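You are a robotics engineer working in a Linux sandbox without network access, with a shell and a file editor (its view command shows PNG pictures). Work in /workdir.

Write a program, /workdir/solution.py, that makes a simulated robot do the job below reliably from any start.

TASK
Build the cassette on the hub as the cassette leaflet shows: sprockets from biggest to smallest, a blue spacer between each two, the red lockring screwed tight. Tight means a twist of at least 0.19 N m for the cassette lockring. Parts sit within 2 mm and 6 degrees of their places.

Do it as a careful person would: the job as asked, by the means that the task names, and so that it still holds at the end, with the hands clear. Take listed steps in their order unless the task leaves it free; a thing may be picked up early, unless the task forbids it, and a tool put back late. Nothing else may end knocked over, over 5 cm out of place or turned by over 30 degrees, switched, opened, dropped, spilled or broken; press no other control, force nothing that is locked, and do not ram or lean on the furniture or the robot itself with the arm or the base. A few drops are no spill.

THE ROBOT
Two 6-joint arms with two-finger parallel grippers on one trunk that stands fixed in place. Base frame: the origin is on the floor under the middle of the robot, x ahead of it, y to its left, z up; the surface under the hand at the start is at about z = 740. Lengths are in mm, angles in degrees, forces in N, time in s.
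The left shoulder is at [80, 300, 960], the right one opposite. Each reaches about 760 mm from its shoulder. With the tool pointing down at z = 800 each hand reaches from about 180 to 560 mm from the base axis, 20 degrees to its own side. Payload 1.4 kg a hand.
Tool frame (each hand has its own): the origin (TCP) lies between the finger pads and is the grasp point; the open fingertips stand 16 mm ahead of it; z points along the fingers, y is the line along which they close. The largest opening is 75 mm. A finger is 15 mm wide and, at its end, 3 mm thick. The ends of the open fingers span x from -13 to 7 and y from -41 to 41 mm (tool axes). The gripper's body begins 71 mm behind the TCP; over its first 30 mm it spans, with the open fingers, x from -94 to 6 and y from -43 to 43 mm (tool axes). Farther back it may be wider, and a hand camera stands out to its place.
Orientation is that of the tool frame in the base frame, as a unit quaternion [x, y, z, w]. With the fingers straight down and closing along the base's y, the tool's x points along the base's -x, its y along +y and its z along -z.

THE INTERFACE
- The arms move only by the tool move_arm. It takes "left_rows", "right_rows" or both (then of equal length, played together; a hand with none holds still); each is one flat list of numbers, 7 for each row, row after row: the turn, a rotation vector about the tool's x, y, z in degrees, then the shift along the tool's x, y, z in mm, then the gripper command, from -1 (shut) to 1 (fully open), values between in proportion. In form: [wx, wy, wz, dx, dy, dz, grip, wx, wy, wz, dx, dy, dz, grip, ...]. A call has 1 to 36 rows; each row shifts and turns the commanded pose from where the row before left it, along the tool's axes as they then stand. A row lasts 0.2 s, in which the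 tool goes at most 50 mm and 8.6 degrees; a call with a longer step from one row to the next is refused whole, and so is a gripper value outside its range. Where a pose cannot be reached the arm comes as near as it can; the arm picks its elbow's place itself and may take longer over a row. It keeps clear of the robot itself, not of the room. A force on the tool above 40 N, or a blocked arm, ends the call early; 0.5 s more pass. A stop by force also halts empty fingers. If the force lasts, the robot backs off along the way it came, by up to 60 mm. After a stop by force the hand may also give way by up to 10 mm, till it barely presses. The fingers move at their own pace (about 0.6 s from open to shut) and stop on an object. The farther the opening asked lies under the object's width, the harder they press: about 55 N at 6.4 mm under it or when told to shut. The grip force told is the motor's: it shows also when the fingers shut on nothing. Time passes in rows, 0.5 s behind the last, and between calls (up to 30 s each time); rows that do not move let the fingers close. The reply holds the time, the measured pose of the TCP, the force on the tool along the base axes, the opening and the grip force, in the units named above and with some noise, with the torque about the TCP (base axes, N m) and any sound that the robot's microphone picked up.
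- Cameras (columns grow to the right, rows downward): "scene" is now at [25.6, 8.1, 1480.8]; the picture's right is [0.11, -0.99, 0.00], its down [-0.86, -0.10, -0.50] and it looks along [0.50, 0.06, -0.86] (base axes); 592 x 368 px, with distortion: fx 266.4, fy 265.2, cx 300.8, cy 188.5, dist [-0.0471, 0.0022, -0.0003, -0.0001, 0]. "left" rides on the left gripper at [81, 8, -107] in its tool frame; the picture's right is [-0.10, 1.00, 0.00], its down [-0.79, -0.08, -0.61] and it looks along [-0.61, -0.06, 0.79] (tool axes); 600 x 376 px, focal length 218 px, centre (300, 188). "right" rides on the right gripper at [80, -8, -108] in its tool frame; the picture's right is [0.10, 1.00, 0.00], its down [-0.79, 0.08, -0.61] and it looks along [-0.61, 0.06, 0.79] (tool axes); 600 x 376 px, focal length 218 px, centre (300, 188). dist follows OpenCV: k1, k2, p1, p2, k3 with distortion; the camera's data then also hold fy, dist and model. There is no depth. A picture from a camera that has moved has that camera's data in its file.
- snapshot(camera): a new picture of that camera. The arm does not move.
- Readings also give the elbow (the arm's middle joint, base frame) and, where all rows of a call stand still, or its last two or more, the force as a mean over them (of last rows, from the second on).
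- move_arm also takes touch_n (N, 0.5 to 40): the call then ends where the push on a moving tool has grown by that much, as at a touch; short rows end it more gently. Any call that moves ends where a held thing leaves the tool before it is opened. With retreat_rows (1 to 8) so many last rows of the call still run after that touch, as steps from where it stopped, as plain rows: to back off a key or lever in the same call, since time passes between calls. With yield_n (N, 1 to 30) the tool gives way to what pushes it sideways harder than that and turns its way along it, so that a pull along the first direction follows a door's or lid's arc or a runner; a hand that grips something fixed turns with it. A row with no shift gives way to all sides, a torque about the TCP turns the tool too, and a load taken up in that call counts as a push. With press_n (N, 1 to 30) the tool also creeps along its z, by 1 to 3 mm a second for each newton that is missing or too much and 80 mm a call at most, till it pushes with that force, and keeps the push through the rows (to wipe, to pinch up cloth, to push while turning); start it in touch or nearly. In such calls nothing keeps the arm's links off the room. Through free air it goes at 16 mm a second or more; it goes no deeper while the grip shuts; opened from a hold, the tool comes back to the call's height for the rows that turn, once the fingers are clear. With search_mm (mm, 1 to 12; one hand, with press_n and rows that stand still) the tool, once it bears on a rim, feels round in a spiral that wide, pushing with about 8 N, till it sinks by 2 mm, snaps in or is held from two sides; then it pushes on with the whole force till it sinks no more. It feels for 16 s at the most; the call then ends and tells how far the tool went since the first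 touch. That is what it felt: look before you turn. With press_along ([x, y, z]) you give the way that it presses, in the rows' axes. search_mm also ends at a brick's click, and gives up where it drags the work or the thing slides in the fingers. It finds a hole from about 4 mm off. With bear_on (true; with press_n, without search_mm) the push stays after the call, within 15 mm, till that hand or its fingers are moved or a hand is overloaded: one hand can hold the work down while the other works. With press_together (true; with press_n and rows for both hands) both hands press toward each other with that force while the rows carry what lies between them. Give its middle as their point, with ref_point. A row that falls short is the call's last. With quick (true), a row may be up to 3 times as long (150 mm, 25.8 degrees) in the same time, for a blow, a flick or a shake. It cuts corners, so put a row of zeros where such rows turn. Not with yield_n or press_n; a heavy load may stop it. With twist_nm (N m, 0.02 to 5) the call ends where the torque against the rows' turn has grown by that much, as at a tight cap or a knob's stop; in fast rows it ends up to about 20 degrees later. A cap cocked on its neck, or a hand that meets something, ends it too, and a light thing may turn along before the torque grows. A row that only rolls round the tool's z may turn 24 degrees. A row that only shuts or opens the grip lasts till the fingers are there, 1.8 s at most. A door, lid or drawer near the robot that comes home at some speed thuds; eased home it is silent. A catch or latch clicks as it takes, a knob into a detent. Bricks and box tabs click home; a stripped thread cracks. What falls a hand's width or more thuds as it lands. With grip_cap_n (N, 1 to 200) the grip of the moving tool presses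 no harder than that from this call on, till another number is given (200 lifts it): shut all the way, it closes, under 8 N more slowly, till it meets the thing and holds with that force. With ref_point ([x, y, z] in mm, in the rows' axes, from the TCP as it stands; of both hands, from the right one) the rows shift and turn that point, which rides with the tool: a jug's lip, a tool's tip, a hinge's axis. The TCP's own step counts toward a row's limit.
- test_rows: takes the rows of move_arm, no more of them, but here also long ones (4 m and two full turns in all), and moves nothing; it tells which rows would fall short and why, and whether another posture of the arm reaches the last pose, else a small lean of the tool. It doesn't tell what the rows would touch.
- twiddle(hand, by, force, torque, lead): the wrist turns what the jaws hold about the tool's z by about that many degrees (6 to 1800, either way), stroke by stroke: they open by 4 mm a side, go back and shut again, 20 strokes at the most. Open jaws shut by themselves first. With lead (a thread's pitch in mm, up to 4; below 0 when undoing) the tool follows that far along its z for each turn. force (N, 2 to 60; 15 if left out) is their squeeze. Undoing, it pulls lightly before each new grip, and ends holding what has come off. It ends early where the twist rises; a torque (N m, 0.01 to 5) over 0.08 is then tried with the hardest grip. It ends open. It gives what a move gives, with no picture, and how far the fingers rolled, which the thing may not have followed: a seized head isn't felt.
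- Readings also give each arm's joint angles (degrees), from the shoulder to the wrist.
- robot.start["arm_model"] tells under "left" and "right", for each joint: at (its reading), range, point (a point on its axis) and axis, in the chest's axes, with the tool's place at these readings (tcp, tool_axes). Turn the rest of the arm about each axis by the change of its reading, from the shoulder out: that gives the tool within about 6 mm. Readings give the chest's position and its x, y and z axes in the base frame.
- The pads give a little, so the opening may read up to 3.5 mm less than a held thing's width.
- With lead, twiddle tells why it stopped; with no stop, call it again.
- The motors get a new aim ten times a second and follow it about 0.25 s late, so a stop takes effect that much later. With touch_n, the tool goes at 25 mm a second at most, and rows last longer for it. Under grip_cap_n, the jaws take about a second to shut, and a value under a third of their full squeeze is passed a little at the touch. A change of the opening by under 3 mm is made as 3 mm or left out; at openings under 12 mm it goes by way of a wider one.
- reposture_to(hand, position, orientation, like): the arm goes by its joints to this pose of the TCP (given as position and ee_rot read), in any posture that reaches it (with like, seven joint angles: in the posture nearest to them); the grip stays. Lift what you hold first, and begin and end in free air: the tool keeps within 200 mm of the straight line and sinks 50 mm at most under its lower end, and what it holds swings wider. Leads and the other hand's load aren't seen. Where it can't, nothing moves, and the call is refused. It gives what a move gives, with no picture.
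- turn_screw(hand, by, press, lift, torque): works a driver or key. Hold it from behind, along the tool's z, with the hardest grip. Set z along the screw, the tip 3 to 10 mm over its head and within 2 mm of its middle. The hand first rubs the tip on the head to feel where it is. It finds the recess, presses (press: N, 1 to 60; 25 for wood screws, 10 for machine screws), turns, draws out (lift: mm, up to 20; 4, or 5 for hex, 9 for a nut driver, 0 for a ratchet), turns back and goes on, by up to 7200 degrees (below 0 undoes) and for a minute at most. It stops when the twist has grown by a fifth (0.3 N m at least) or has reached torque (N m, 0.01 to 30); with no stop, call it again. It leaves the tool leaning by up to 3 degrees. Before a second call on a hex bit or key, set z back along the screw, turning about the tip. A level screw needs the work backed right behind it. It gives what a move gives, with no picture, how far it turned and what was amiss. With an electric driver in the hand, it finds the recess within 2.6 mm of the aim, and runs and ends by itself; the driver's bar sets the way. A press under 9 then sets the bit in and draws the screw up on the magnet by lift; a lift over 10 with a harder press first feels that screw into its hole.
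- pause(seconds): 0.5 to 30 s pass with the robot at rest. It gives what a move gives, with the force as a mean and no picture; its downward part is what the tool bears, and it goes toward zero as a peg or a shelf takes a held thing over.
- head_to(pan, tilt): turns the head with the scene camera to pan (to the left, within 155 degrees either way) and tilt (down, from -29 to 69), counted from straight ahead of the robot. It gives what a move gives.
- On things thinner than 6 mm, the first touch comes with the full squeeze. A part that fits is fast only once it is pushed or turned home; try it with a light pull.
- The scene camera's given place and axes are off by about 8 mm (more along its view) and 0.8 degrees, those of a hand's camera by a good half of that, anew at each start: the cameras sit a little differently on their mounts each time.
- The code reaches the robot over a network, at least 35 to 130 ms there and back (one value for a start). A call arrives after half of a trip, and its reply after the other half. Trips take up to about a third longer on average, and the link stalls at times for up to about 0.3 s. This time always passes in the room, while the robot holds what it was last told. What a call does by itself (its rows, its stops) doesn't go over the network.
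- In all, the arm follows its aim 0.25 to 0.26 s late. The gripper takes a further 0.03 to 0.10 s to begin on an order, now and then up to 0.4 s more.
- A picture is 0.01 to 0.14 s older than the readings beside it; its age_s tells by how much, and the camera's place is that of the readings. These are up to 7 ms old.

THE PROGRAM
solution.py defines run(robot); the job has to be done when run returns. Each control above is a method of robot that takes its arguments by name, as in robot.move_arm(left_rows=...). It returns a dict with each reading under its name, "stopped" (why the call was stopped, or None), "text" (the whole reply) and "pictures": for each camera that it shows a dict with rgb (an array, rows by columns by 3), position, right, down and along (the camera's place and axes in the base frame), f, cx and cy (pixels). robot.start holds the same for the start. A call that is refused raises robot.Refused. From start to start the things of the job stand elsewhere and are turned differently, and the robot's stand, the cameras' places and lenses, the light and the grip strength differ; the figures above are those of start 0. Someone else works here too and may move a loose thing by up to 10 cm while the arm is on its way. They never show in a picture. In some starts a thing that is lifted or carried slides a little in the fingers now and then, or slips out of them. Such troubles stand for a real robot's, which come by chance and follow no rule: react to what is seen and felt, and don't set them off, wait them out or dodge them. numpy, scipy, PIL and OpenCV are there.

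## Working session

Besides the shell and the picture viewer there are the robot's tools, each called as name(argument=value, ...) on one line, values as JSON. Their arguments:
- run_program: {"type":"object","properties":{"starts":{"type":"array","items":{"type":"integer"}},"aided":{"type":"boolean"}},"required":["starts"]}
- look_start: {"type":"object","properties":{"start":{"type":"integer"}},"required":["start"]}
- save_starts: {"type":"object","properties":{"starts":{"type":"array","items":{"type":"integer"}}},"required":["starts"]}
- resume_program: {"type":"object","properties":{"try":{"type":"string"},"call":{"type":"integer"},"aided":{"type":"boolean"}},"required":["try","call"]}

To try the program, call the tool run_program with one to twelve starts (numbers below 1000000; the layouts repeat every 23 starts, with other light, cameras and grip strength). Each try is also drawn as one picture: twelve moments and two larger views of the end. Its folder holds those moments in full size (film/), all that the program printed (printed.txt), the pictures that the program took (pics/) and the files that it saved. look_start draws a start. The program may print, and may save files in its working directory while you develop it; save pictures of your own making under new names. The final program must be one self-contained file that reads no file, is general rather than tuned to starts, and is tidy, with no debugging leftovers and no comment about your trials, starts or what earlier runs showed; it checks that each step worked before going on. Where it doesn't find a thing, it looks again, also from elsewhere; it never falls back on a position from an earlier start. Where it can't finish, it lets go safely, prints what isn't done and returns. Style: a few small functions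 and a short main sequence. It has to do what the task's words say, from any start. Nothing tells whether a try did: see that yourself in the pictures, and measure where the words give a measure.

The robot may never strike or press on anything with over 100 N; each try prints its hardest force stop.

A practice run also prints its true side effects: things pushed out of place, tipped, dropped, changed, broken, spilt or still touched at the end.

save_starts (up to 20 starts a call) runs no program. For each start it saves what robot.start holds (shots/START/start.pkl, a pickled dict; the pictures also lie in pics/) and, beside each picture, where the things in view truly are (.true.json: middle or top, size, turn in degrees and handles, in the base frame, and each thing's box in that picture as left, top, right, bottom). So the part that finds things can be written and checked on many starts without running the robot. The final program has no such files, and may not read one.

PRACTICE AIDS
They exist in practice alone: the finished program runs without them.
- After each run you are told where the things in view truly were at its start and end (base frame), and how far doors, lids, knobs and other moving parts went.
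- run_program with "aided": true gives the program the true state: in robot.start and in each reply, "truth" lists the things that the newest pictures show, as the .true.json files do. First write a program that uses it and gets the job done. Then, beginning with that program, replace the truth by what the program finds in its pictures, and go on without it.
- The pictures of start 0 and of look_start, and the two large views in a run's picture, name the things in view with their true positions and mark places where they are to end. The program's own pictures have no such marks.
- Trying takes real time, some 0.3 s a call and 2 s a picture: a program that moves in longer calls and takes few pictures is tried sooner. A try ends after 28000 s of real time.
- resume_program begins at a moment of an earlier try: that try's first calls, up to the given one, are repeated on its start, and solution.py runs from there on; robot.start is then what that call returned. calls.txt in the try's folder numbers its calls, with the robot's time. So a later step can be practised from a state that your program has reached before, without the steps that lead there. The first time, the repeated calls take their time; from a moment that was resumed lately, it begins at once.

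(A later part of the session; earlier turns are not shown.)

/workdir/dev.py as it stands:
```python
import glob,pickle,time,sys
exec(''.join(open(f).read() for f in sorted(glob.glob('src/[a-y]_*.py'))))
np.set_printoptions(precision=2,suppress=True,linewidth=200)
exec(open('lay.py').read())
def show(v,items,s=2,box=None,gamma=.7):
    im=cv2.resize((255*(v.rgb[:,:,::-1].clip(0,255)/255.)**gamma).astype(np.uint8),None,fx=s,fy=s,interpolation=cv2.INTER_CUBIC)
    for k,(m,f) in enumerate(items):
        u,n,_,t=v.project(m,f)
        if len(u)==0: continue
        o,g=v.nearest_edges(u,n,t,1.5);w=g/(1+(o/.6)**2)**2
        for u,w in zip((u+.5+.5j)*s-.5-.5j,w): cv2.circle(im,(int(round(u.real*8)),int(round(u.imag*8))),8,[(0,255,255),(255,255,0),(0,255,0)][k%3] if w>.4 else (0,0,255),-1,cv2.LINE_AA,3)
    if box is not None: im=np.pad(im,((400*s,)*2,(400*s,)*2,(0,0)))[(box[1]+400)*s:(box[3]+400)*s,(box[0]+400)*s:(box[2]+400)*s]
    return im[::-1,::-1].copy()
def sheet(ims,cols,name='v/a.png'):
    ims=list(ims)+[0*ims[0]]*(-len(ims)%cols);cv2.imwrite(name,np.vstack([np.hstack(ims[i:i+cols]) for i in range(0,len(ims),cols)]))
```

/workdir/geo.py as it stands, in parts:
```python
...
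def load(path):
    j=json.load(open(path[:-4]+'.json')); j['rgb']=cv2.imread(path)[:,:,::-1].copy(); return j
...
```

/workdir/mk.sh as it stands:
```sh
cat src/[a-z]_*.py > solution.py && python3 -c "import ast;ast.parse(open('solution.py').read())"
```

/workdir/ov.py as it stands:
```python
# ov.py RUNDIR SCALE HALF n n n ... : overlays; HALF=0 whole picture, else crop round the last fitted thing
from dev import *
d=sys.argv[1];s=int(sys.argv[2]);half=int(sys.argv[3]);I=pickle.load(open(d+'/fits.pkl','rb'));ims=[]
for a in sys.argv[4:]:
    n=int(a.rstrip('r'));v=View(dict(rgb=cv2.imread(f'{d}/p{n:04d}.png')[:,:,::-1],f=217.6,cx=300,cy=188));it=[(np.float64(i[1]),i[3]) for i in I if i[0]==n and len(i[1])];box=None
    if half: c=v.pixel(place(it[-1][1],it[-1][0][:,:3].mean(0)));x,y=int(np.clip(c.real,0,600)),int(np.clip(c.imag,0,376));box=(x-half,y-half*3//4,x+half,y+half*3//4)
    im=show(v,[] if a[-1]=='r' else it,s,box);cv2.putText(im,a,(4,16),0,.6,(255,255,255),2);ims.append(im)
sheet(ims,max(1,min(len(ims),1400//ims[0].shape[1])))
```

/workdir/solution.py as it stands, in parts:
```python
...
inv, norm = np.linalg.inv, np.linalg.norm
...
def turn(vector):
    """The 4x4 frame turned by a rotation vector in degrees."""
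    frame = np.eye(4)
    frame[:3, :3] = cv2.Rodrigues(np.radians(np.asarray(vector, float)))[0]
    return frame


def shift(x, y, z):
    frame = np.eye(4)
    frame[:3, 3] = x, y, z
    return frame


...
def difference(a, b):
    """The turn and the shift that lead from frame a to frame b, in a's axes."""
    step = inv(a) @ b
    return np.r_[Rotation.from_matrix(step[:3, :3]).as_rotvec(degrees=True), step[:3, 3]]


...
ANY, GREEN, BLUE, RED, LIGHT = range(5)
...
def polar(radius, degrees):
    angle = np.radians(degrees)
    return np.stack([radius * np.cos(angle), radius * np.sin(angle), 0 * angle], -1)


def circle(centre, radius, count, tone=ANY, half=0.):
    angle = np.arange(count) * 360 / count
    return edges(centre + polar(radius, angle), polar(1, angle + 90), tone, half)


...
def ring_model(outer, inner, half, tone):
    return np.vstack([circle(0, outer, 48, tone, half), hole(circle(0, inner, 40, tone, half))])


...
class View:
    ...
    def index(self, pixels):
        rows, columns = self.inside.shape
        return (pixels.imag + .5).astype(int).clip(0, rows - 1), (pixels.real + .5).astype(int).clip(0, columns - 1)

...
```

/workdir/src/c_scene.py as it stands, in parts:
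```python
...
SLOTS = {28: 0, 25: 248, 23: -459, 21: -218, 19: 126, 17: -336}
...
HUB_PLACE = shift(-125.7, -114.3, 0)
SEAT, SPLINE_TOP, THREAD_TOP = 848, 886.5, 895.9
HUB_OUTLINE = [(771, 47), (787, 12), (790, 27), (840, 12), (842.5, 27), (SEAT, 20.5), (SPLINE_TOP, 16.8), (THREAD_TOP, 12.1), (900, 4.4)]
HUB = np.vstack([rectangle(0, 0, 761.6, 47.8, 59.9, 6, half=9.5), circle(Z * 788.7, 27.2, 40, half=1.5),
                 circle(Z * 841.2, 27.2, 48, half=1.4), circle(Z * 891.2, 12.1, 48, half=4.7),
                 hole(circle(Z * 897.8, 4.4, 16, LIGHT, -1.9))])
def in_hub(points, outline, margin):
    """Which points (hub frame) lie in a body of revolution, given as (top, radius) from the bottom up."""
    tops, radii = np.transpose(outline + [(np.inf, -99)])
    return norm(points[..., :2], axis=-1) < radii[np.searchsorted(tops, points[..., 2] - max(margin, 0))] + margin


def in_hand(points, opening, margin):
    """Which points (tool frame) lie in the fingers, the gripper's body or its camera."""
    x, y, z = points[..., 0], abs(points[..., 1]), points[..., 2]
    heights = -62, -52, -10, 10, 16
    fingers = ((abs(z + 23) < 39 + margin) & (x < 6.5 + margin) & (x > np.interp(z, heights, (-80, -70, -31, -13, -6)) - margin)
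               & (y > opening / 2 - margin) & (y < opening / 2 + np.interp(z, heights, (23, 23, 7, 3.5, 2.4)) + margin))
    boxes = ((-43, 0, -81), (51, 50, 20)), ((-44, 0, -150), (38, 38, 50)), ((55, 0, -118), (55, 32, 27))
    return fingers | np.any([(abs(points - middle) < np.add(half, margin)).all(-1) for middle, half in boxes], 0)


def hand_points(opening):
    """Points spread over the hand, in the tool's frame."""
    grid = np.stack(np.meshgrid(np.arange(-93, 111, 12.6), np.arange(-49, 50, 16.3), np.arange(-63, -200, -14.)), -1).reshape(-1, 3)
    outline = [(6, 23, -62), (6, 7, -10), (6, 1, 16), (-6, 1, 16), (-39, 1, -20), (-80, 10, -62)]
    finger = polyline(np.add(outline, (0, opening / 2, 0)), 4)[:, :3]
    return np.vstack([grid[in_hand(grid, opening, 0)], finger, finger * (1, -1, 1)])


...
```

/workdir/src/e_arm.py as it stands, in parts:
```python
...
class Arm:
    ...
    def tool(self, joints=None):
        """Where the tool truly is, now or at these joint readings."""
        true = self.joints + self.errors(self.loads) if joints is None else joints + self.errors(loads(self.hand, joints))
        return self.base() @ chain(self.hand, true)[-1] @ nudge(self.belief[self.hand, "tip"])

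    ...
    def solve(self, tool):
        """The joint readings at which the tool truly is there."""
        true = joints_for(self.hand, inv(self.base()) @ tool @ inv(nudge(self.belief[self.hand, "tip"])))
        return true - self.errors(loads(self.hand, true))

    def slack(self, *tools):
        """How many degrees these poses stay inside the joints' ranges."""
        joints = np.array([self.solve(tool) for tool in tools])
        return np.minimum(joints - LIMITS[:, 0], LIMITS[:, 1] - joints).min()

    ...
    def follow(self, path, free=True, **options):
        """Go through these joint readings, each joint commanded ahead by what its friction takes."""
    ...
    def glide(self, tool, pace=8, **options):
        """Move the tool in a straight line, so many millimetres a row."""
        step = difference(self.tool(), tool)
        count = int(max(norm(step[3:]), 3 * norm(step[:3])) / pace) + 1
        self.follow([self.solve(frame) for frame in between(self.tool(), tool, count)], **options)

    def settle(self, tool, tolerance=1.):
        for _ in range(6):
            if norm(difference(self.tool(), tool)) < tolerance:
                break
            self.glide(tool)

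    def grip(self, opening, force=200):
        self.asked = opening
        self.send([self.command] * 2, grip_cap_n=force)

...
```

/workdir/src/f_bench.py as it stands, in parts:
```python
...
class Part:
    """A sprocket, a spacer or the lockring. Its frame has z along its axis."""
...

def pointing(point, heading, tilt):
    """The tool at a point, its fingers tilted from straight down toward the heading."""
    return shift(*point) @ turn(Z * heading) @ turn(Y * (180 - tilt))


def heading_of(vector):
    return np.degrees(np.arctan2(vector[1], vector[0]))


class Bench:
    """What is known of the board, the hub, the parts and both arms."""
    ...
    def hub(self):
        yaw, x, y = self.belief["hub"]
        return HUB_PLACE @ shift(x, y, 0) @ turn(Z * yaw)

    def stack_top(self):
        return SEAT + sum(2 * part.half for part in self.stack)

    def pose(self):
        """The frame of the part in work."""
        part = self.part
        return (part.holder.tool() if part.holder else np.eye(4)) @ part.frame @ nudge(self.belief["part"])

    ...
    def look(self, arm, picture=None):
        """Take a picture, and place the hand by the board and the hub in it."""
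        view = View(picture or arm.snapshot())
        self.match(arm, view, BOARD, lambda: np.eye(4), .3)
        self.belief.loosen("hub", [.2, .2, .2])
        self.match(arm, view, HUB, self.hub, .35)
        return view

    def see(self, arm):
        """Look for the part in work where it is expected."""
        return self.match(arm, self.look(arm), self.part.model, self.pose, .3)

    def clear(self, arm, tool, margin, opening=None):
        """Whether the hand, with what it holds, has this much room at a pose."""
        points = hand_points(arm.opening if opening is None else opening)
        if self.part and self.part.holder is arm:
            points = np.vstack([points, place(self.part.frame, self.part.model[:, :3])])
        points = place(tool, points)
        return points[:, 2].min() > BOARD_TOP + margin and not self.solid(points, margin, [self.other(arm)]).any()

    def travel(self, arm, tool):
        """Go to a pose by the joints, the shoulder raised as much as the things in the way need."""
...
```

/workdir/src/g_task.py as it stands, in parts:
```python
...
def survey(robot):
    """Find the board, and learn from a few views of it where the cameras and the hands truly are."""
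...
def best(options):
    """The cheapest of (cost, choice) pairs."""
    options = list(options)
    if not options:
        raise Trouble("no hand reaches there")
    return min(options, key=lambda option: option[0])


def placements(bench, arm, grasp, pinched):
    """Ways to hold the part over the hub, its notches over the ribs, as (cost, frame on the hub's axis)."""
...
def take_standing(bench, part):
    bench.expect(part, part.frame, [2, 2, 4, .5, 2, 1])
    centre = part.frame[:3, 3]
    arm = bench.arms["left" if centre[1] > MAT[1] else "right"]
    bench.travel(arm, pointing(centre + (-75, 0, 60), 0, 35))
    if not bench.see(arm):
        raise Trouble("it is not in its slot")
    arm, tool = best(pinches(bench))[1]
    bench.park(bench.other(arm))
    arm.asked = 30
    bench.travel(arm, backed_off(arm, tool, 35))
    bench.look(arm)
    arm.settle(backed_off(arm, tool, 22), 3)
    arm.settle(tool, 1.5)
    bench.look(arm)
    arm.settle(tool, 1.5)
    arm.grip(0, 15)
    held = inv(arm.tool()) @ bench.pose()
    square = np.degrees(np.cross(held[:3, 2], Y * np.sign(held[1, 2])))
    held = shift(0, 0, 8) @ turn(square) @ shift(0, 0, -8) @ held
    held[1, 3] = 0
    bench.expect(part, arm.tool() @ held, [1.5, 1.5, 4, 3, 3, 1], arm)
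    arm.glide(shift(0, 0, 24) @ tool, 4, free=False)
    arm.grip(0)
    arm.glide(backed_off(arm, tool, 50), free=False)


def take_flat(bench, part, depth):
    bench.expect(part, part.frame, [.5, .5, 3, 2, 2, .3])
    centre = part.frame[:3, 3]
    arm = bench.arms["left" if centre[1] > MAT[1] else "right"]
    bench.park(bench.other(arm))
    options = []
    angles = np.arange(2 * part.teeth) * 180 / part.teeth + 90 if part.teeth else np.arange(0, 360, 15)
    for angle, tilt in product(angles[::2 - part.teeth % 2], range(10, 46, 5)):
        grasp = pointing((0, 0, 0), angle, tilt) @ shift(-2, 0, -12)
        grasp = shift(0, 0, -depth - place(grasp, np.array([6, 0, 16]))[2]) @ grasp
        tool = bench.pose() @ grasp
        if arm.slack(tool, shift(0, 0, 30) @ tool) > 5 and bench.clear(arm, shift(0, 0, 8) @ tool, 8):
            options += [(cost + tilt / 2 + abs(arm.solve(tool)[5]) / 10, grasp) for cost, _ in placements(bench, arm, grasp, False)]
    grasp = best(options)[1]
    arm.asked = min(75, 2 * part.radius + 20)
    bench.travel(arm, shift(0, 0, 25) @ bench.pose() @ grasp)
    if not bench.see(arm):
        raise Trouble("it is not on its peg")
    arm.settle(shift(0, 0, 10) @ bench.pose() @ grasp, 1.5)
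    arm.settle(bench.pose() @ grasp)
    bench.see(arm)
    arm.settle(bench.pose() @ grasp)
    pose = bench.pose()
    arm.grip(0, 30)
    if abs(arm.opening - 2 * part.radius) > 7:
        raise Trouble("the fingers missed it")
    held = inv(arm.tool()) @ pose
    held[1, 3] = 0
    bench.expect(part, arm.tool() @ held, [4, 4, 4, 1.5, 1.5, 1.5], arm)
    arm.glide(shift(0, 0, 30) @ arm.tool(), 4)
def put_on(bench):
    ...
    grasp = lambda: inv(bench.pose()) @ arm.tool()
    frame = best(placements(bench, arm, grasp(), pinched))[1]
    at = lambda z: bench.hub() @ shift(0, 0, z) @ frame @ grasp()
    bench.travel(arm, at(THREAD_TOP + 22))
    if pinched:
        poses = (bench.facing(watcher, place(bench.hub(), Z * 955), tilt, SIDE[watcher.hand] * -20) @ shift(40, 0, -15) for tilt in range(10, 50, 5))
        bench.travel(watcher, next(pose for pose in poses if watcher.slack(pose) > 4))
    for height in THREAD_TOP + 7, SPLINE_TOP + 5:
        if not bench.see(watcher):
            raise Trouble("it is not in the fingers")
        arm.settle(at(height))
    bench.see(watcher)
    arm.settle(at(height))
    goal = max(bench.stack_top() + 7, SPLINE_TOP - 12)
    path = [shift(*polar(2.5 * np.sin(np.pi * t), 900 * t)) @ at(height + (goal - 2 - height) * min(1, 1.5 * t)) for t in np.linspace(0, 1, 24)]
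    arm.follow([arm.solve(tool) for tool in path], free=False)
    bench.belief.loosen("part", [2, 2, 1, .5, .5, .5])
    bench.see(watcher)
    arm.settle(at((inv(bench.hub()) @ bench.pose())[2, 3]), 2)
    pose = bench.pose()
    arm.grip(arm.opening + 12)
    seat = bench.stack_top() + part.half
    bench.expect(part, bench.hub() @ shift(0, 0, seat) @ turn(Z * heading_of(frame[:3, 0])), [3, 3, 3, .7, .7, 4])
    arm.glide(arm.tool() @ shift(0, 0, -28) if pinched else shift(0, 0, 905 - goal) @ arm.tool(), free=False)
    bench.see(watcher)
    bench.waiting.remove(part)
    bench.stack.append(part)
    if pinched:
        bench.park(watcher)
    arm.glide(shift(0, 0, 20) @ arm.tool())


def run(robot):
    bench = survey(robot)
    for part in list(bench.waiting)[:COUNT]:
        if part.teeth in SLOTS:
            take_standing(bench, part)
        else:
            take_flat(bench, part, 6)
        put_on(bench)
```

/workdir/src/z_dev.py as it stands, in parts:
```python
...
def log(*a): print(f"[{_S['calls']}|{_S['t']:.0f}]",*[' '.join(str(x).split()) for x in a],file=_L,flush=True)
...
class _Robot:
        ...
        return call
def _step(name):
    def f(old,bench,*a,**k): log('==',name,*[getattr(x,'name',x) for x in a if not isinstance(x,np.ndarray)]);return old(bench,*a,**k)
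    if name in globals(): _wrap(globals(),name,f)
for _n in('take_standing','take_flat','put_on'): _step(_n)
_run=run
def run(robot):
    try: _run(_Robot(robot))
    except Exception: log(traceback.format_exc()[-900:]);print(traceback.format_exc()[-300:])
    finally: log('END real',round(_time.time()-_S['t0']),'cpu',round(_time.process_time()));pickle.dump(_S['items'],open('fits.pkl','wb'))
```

View /workdir/runs/009_start0/film.png

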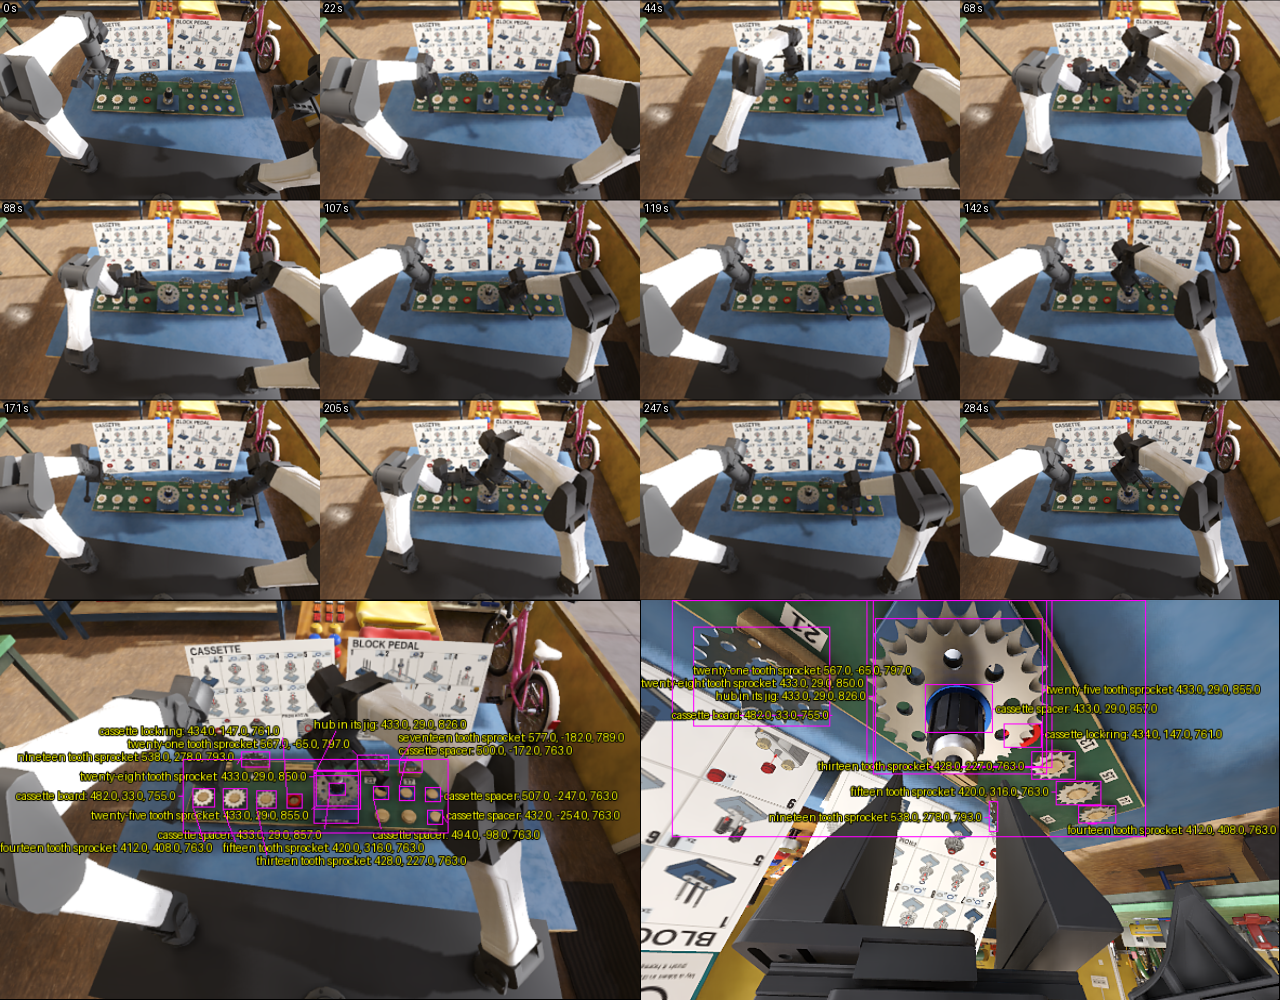

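```bash
cd /workdir && python3 ov.py runs/009_start0 1 0 23 38 46 64 96 187; sed -n '48,72p' runs/009_start0/calls.txt | cut -c1-200 | head -8; du -sh runs/009_start0; ls runs/009_start0/pics | head -5
```

```text
48 88.8 s move_arm
49 94.6 s move_arm
50 99.4 s move_arm
51 99.5 s snapshot
52 100.9 s move_arm
53 101.7 s move_arm
54 102.5 s move_arm
55 103.2 s move_arm
32M	runs/009_start0
000_left.json
000_left.png
000_right.json
000_right.png
000_scene.json
```

View /workdir/v/a.png

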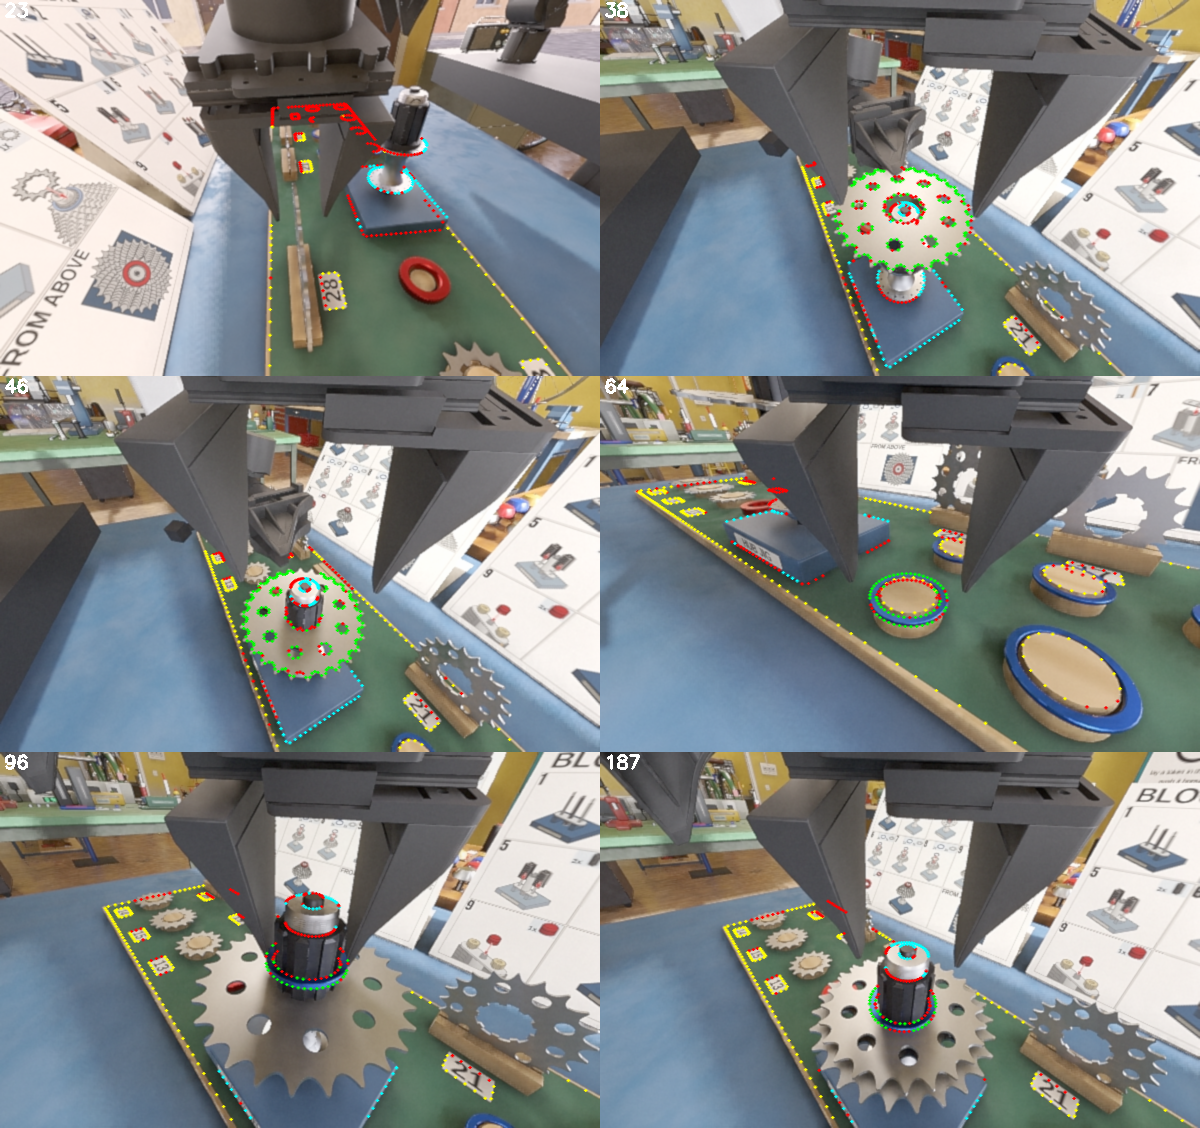

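```bash
cd /workdir
python3 - <<'E'
import cv2,numpy as np
ims=[]
for n,(x,y) in((139,(300,150)),(142,(300,150)),(147,(510,250)),(165,(300,120)),(51,(470,240)),(64,(470,290))):
    im=cv2.imread(f'/workdir/runs/009_start0/p{n:04d}.png');im=np.pad(im,((100,100),(100,100),(0,0)))[y:y+200,x-15:x+215][::-1,::-1];ims.append(cv2.resize((255*(im/255)**.7).astype(np.uint8),None,fx=2,fy=2,interpolation=cv2.INTER_CUBIC))
cv2.imwrite('/workdir/v/a.png',np.vstack([np.hstack(ims[:3]),np.hstack(ims[3:])]))
E
```

```text
(no output)
```

View /workdir/v/a.png

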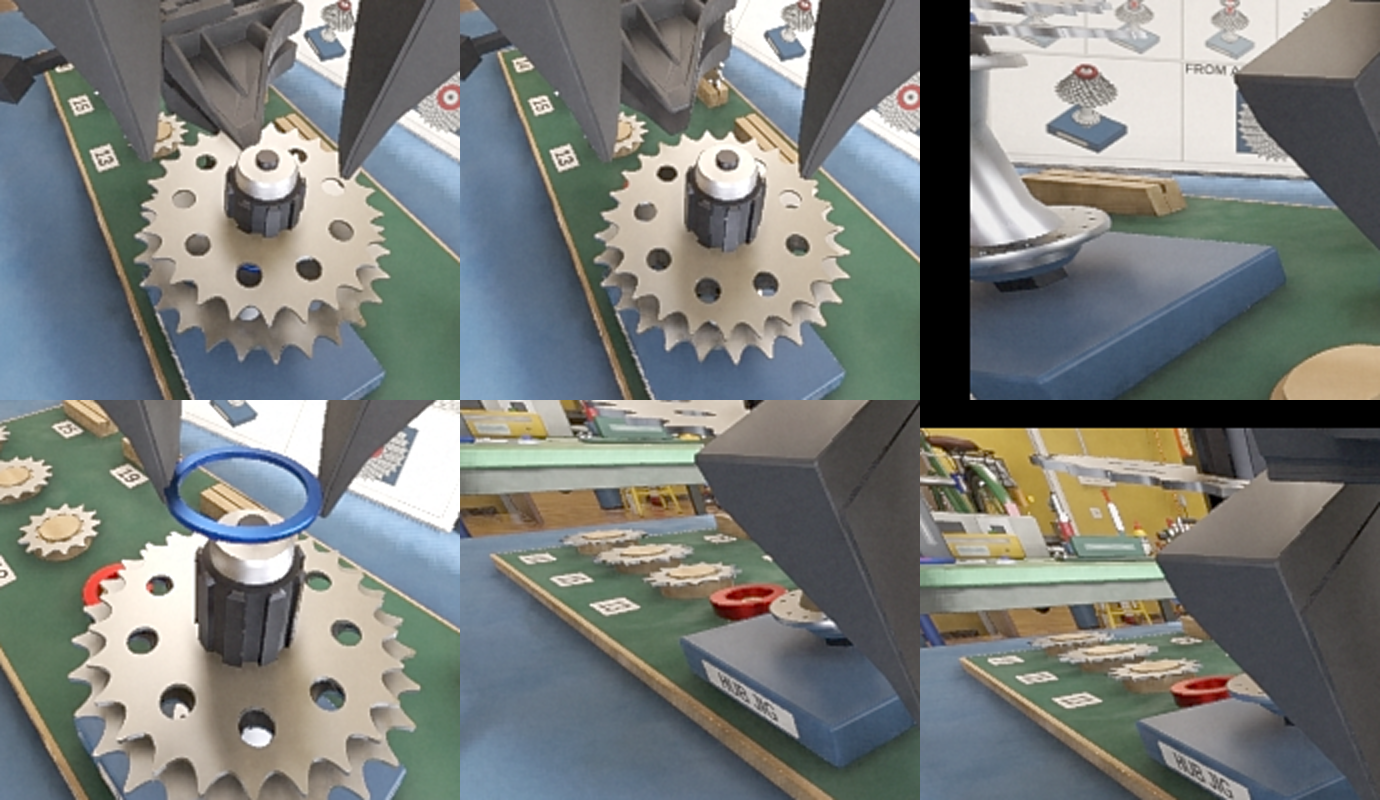

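```bash
cd /workdir && python3 - <<'E'
import re
def sub(f,*pairs):
    s=open(f).read()
    for a,b in zip(pairs[::2],pairs[1::2]):
        assert a in s,a
        s=s.replace(a,b)
    open(f,'w').write(s)
open('ed.py','w').write('''def sub(f,*pairs):
    s=open(f).read()
    for a,b in zip(pairs[::2],pairs[1::2]):
        assert a in s,a
        s=s.replace(a,b)
    open(f,'w').write(s)
def cut(f,a,b,new):
    s=open(f).read();i=s.index(a);j=s.index(b,i+1) if b else len(s);open(f,'w').write(s[:i]+new+s[j:])
''')
from ed import *
cut('src/c_scene.py','    tops, radii = np','\n\n\ndef in_hand','''    tops, radii = np.transpose(outline)
    height, distance = points[..., 2:], norm(points[..., :2], axis=-1, keepdims=True)
    return ((height < tops + margin) & (height > np.r_[0, tops[:-1]] - abs(margin)) & (distance < radii + margin)).any(-1)''')
sub('src/c_scene.py','848, 886.5, 895.9','849.4, 886.5, 895.9','circle(Z * 891.2, 12.1, 48, half=4.7)','circle(Z * 891.8, 12.3, 48, half=4.1)',
 '((-43, 0, -81), (51, 50, 20))','((-43, 0, -78), (51, max(50, opening / 2 + 24), 17))',
 'np.arange(-49, 50, 16.3)','np.linspace(-1, 1, 9) * max(49, opening / 2 + 23)','(-80, 10, -62)]','(-80, 10, -55), (-94, 23, -62)]','((-44, 0, -150), (38, 38, 50))','((-44, 0, -145), (38, 38, 55))')
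cut('src/e_arm.py','    def settle','    def grip','''    def settle(self, tool, tolerance=1.2):
        for _ in range(4):
            if norm(difference(self.tool(), tool) * (.4, .4, .4, 1, 1, 1)) < tolerance:
                break
            self.glide(tool)

''')
sub('src/f_bench.py','def pointing(','''def lockring():
    return Part("lockring", ring_model(20.5, 13.8, 4.2, RED), 20.5, 4.2, shift(-113.7, 4, 761.5))


def pointing(''')
sub('src/g_task.py','shift(0, 0, -28)','shift(0, 0, -42)',
'''        if arm.slack(tool, shift(0, 0, 30) @ tool) > 5 and bench.clear(arm, shift(0, 0, 8) @ tool, 8):
            options += [(cost + tilt / 2 + abs(arm.solve(tool)[5]) / 10, grasp)''','''        if arm.slack(tool, shift(0, 0, 30) @ tool) > 5:
            room = sum(all(bench.clear(arm, shift(0, 0, z) @ tool, margin, opening, 0) for z in (0, 25)) for margin in (2, 5, 10, 15))
            options += [(cost + tilt / 2 + abs(arm.solve(tool)[5]) / 10 + 30 / (room + .1), grasp)''',
"    options = []\n    angles","    options, opening = [], min(75, 2 * part.radius + 16)\n    angles","arm.asked = min(75, 2 * part.radius + 20)","arm.asked = opening",
"arm.settle(shift(0, 0, 10) @ bench.pose() @ grasp, 1.5)\n    arm.settle(bench.pose() @ grasp)\n    bench.see(arm)\n","arm.settle(shift(0, 0, 12) @ bench.pose() @ grasp, 4)\n",
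"    arm.settle(tool, 1.5)\n    bench.look(arm)\n    arm.settle(tool, 1.5)","    arm.settle(tool, 2)",
"    bench.see(watcher)\n    arm.settle(at(height))\n    goal","    goal","    arm.settle(at((inv(bench.hub()) @ bench.pose())[2, 3]), 2)\n","",
"goal = max(bench.stack_top() + 7, SPLINE_TOP - 12)","goal = max(bench.stack_top() + (11 if pinched else 5), SPLINE_TOP - 12)")
sub('src/f_bench.py','opening=None):','opening=None, floor=1):','BOARD_TOP + margin and','BOARD_TOP + floor * margin and')
cut('src/g_task.py','def run(robot)',None,'''def screw_on(bench):
    part = bench.part
    arm = part.holder
    grasp = lambda: inv(bench.pose()) @ arm.tool()
    at = lambda angle, z: bench.hub() @ shift(0, 0, z) @ turn(Z * angle) @ grasp()
    middle = heading_of(best(placements(bench, arm, grasp(), False))[1][:3, 0])
    angles = [angle for angle in middle + np.arange(-70, 71, 5) if arm.slack(at(angle, 902), at(angle, 888)) > 4]
    log(angles, middle)
    bench.travel(arm, at(middle, 920))
    for height in 908, 903:
        bench.see(arm)
        arm.settle(at(middle, height), .9)
    bench.see(arm)
    path = [shift(*polar(2 * np.sin(np.pi * t), 900 * t)) @ at(middle, 903 - 14 * min(1, 1.5 * t)) for t in np.linspace(0, 1, 24)]
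    arm.follow([arm.solve(tool) for tool in path], free=False)
    bench.see(arm)


def step(bench):
    part = bench.waiting[0]
    if part.teeth in SLOTS:
        take_standing(bench, part)
    else:
        take_flat(bench, part, 6 if len(bench.waiting) > 3 else 4.5)
    put_on(bench)


def main(bench):
    while bench.waiting:
        step(bench)
    take_flat(bench, lockring(), 4)
    screw_on(bench)


def run(robot):
    main(survey(robot))
''')
cut('src/z_dev.py','def _step(name)','    if name in globals()','''def _save(bench):
    rb=[a.robot for a in bench.arms.values()]
    for a in bench.arms.values(): a.robot=None;a.reply=dict(getattr(a,'reply',{}))
    r0=getattr(bench,'robot',None);bench.robot=None
    class P(pickle.Pickler):
        def persistent_id(s,o): return o.__name__ if isinstance(o,type) and globals().get(o.__name__) is o and o.__module__==Bench.__module__ else None
    P(open(f"state{_S['calls']}.pkl",'wb')).dump(bench);bench.robot=r0
    for a,r in zip(bench.arms.values(),rb): a.robot=r
def _load(robot):
    import base64,io,zlib
    class U(pickle.Unpickler):
        def persistent_load(s,n): return globals()[n]
    b=U(io.BytesIO(zlib.decompress(base64.b64decode(_STATE)))).load();b.robot=robot;_S['calls']=_CALL
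    for a in b.arms.values(): a.robot=robot
    return b
def _step(name):
    def f(old,bench,*a,**k): log('==',name,*[getattr(x,'name',x) for x in a if not isinstance(x,np.ndarray)]);_save(bench);return old(bench,*a,**k)
''')
sub('src/z_dev.py',"'put_on')","'put_on','screw_on')","COUNT=4\n","_STATE=None\n","    try: _run(_Robot(robot))","    try: _run(_Robot(robot)) if not _STATE else _RESUME(_load(_Robot(robot)))")
E
cat > res.py <<'E'
# res.py RUNDIR CALL 'expr using b' : build solution.py for resume_program
import sys,zlib,base64,os
os.system('sh mk.sh');d=base64.b64encode(zlib.compress(open(f'{sys.argv[1]}/state{sys.argv[2]}.pkl','rb').read()))
open('solution.py','a').write(f'\n_STATE={d!r}\n_CALL={sys.argv[2]}\n_RESUME=lambda b:{sys.argv[3]}\n')
E
sh mk.sh
```

```text
(no output)
```

run_program(starts=[0,2,7,4])

```text
start 0: the program ran to its end; ended at 258 s after 125 calls; force stops 0; side effects: none; picture: runs/010_start0/film.png
truly, at the start (base frame, mm): twenty-eight tooth sprocket middle [548.0, 152.0, 811.0], turned -85.0 degrees; cassette spacer middle [494.0, -98.0, 763.0], turned -85.0 degrees; twenty-five tooth sprocket middle [527.0, 400.0, 805.0], turned -85.0 degrees; cassette spacer middle [500.0, -173.0, 763.0], turned -85.0 degrees; twenty-three tooth sprocket middle [588.0, -305.0, 801.0], turned -85.0 degrees; cassette spacer middle [506.0, -247.0, 763.0], turned -85.0 degrees; twenty-one tooth sprocket middle [567.0, -65.0, 797.0], turned -85.0 degrees; cassette spacer middle [513.0, -322.0, 763.0], turned -85.0 degrees; nineteen tooth sprocket middle [537.0, 278.0, 793.0], turned -85.0 degrees; cassette spacer middle [419.0, -104.0, 763.0], turned -85.0 degrees; seventeen tooth sprocket middle [577.0, -182.0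, 789.0], turned -85.0 degrees; cassette spacer middle [425.0, -179.0, 763.0], turned -85.0 degrees; fifteen tooth sprocket middle [420.0, 316.0, 763.0], turned 20.0 degrees; cassette spacer middle [432.0, -254.0, 763.0], turned -85.0 degrees; fourteen tooth sprocket middle [412.0, 408.0, 763.0], turned 13.0 degrees; cassette spacer middle [438.0, -328.0, 763.0], turned -85.0 degrees
truly, at the end (base frame, mm): twenty-eight tooth sprocket middle [434.0, 35.0, 850.0], turned -85.0 degrees; cassette spacer middle [495.0, -90.0, 763.0], turned -85.0 degrees; twenty-five tooth sprocket middle [434.0, 35.0, 855.0], turned -85.0 degrees; cassette spacer middle [502.0, -165.0, 763.0], turned -85.0 degrees; twenty-three tooth sprocket middle [590.0, -299.0, 801.0], turned -85.0 degrees; cassette spacer middle [508.0, -240.0, 763.0], turned -85.0 degrees; twenty-one tooth sprocket middle [569.0, -57.0, 797.0], turned -85.0 degrees; cassette spacer middle [515.0, -315.0, 763.0], turned -85.0 degrees; nineteen tooth sprocket middle [538.0, 285.0, 793.0], turned -85.0 degrees; seventeen tooth sprocket middle [579.0, -175.0, 789.0], turned -85.0 degrees; cassette spacer middle [435.0, 37.0, 883.0], turned -43.0 degrees; fifteen tooth sprocket middle [419.0, 323.0, 763.0], turned 20.0 degrees; cassette spacer middle [434.0, -246.0, 763.0], turned -85.0 degrees; fourteen tooth sprocket middle [410.0, 415.0, 763.0], turned 13.0 degrees; cassette spacer middle [440.0, -321.0, 763.0], turned -85.0 degrees; thirteen tooth sprocket middle [427.0, 233.0, 763.0], turned 6.0 degrees
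~^^^^^^^^^^^^^^^^^
  File "solution.py", line 457, in send
    raise Trouble(f"the {self.hand} arm stopped: {self.reply['stopped'] or 'out of reach'}")
<run_path>.Trouble: the right arm stopped: stopped in row 21 (right hand): the held thing left the tool; the commanded pose is now the measured one

start 2: the program ran to its end; ended at 165 s after 83 calls; force stops 1, the hardest at 49 N; side effects: none; picture: runs/010_start2/film.png
truly, at the start (base frame, mm): twenty-eight tooth sprocket middle [588.0, 33.0, 811.0], turned -97.0 degrees; cassette spacer middle [483.0, -200.0, 763.0], turned -97.0 degrees; twenty-five tooth sprocket middle [618.0, 280.0, 805.0], turned -97.0 degrees; cassette spacer middle [474.0, -275.0, 763.0], turned -97.0 degrees; twenty-three tooth sprocket middle [533.0, -422.0, 801.0], turned -97.0 degrees; cassette spacer middle [465.0, -349.0, 763.0], turned -97.0 degrees; twenty-one tooth sprocket middle [562.0, -183.0, 797.0], turned -97.0 degrees; cassette spacer middle [456.0, -424.0, 763.0], turned -97.0 degrees; nineteen tooth sprocket middle [604.0, 159.0, 793.0], turned -97.0 degrees; cassette spacer middle [409.0, -191.0, 763.0], turned -97.0 degrees; seventeen tooth sprocket middle [548.0, -300.0, 789.0], turned -97.0 degrees; cassette spacer middle [400.0, -266.0, 763.0], turned -97.0 degrees; fifteen tooth sprocket middle [496.0, 220.0, 763.0], turned 8.0 degrees; cassette spacer middle [391.0, -340.0, 763.0], turned -97.0 degrees; cassette spacer middle [382.0, -414.0, 763.0], turned -97.0 degrees; thirteen tooth sprocket middle [486.0, 131.0, 763.0], turned -6.0 degrees
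truly, at the end (base frame, mm): twenty-eight tooth sprocket middle [464.0, -92.0, 850.0], turned -137.0 degrees; cassette spacer middle [496.0, -228.0, 763.0], turned -98.0 degrees; twenty-five tooth sprocket middle [637.0, 250.0, 805.0], turned -90.0 degrees; cassette spacer middle [486.0, -302.0, 763.0], turned -98.0 degrees; twenty-three tooth sprocket middle [542.0, -451.0, 801.0], turned -98.0 degrees; cassette spacer middle [476.0, -377.0, 763.0], turned -98.0 degrees; twenty-one tooth sprocket middle [575.0, -211.0, 797.0], turned -98.0 degrees; cassette spacer middle [466.0, -451.0, 763.0], turned -98.0 degrees; nineteen tooth sprocket middle [620.0, 129.0, 793.0], turned -84.0 degrees; cassette spacer middle [464.0, -92.0, 852.0], turned -58.0 degrees; seventeen tooth sprocket middle [559.0, -329.0, 789.0], turned -98.0 degrees; cassette spacer middle [412.0, -292.0, 763.0], turned -98.0 degrees; fifteen tooth sprocket middle [514.0, 192.0, 763.0], turned 7.0 degrees; cassette spacer middle [402.0, -367.0, 763.0], turned -98.0 degrees; fourteen tooth sprocket middle [527.0, 283.0, 763.0], turned 0.0 degrees; cassette spacer middle [391.0, -441.0, 763.0], turned -98.0 degrees
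end
    raise Trouble(f"the {self.hand} arm stopped: {self.reply['stopped'] or 'out of reach'}")
<run_path>.Trouble: the left arm stopped: stopped in row 19 (left hand): the force on the tool passed its limit at 49 N (the readings are from after the stop); the commanded pose is now the measured one

start 7: the program ran to its end; ended at 275 s after 142 calls; force stops 0; side effects: none; picture: runs/010_start7/film.png
truly, at the start (base frame, mm): twenty-eight tooth sprocket middle [603.0, 51.0, 811.0], turned -85.0 degrees; cassette spacer middle [550.0, -199.0, 763.0], turned -85.0 degrees; twenty-five tooth sprocket middle [580.0, 298.0, 805.0], turned -85.0 degrees; cassette spacer middle [557.0, -274.0, 763.0], turned -85.0 degrees; twenty-three tooth sprocket middle [646.0, -406.0, 801.0], turned -85.0 degrees; cassette spacer middle [564.0, -349.0, 763.0], turned -85.0 degrees; twenty-one tooth sprocket middle [623.0, -166.0, 797.0], turned -85.0 degrees; cassette spacer middle [571.0, -423.0, 763.0], turned -85.0 degrees; nineteen tooth sprocket middle [591.0, 177.0, 793.0], turned -85.0 degrees; cassette spacer middle [475.0, -206.0, 763.0], turned -85.0 degrees; seventeen tooth sprocket middle [634.0, -283.0, 789.0], turned -85.0 degrees; cassette spacer middle [482.0, -281.0, 763.0], turned -85.0 degrees; fifteen tooth sprocket middle [474.0, 214.0, 763.0], turned 20.0 degrees; cassette spacer middle [489.0, -356.0, 763.0], turned -85.0 degrees; fourteen tooth sprocket middle [465.0, 305.0, 763.0], turned 13.0 degrees; cassette spacer middle [496.0, -430.0, 763.0], turned -85.0 degrees
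truly, at the end (base frame, mm): twenty-eight tooth sprocket middle [488.0, -74.0, 850.0], turned -125.0 degrees; cassette spacer middle [550.0, -199.0, 763.0], turned -85.0 degrees; twenty-five tooth sprocket middle [488.0, -74.0, 855.0], turned -85.0 degrees; cassette spacer middle [557.0, -274.0, 763.0], turned -85.0 degrees; twenty-three tooth sprocket middle [645.0, -407.0, 801.0], turned -80.0 degrees; cassette spacer middle [564.0, -349.0, 763.0], turned -85.0 degrees; twenty-one tooth sprocket middle [623.0, -166.0, 797.0], turned -85.0 degrees; cassette spacer middle [571.0, -423.0, 763.0], turned -85.0 degrees; nineteen tooth sprocket middle [591.0, 177.0, 793.0], turned -85.0 degrees; seventeen tooth sprocket middle [634.0, -283.0, 789.0], turned -85.0 degrees; cassette spacer middle [488.0, -73.0, 884.0], turned -54.0 degrees; fifteen tooth sprocket middle [473.0, 214.0, 763.0], turned 20.0 degrees; cassette spacer middle [489.0, -356.0, 763.0], turned -85.0 degrees; fourteen tooth sprocket middle [465.0, 306.0, 763.0], turned 13.0 degrees; cassette spacer middle [496.0, -430.0, 763.0], turned -85.0 degrees; thirteen tooth sprocket middle [482.0, 124.0, 763.0], turned 6.0 degrees
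~^^^^^^^^^^^^^^^^^
  File "solution.py", line 457, in send
    raise Trouble(f"the {self.hand} arm stopped: {self.reply['stopped'] or 'out of reach'}")
<run_path>.Trouble: the right arm stopped: stopped in row 15 (right hand): the held thing left the tool; the commanded pose is now the measured one

start 4: the program ran to its end; ended at 629 s after 338 calls; force stops 0; side effects: cs cog17 is still touched; picture: runs/010_start4/film.png
truly, at the start (base frame, mm): twenty-eight tooth sprocket middle [558.0, 98.0, 811.0], turned -92.0 degrees; cassette spacer middle [473.0, -144.0, 763.0], turned -92.0 degrees; twenty-five tooth sprocket middle [566.0, 346.0, 805.0], turned -92.0 degrees; cassette spacer middle [471.0, -219.0, 763.0], turned -92.0 degrees; twenty-three tooth sprocket middle [542.0, -361.0, 801.0], turned -92.0 degrees; cassette spacer middle [468.0, -294.0, 763.0], turned -92.0 degrees; twenty-one tooth sprocket middle [550.0, -120.0, 797.0], turned -92.0 degrees; cassette spacer middle [465.0, -369.0, 763.0], turned -92.0 degrees; nineteen tooth sprocket middle [562.0, 224.0, 793.0], turned -92.0 degrees; cassette spacer middle [398.0, -141.0, 763.0], turned -92.0 degrees; seventeen tooth sprocket middle [546.0, -238.0, 789.0], turned -92.0 degrees; cassette spacer middle [396.0, -216.0, 763.0], turned -92.0 degrees; fifteen tooth sprocket middle [450.0, 276.0, 763.0], turned 13.0 degrees; cassette spacer middle [393.0, -291.0, 763.0], turned -92.0 degrees; fourteen tooth sprocket middle [453.0, 368.0, 763.0], turned 6.0 degrees; cassette spacer middle [390.0, -366.0, 763.0], turned -92.0 degrees
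truly, at the end (base frame, mm): twenty-eight tooth sprocket middle [428.0, -12.0, 850.0], turned -132.0 degrees; cassette spacer middle [438.0, -14.0, 904.0], turned -95.0 degrees; twenty-five tooth sprocket middle [428.0, -12.0, 888.0], turned -43.0 degrees; cassette spacer middle [471.0, -219.0, 763.0], turned -92.0 degrees; twenty-three tooth sprocket middle [428.0, -12.0, 893.0], turned 61.0 degrees; cassette spacer middle [468.0, -294.0, 763.0], turned -92.0 degrees; twenty-one tooth sprocket middle [328.0, -105.0, 748.0], turned 97.0 degrees; cassette spacer middle [465.0, -369.0, 763.0], turned -92.0 degrees; nineteen tooth sprocket middle [432.0, 126.0, 764.0], turned 144.0 degrees; cassette spacer middle [429.0, -12.0, 852.0], turned -73.0 degrees; seventeen tooth sprocket middle [426.0, -16.0, 906.0], turned -13.0 degrees; cassette spacer middle [427.0, -7.0, 891.0], turned -72.0 degrees; fifteen tooth sprocket middle [450.0, 276.0, 763.0], turned 13.0 degrees; cassette spacer middle [419.0, 2.0, 899.0], turned -68.0 degrees; cassette spacer middle [521.0, 111.0, 753.0], turned 63.0 degrees; thirteen tooth sprocket middle [447.0, 186.0, 763.0], turned -1.0 degrees
^^^^^^
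  File "solution.py", line 466, in follow
    self.send(aims, **options)
    ~~~~~~~~~^^^^^^^^^^^^^^^^^
  File "solution.py", line 457, in send
    raise Trouble(f"the {self.hand} arm stopped: {self.reply['stopped'] or 'out of reach'}")
<run_path>.Trouble: the right arm stopped: out of reach
```

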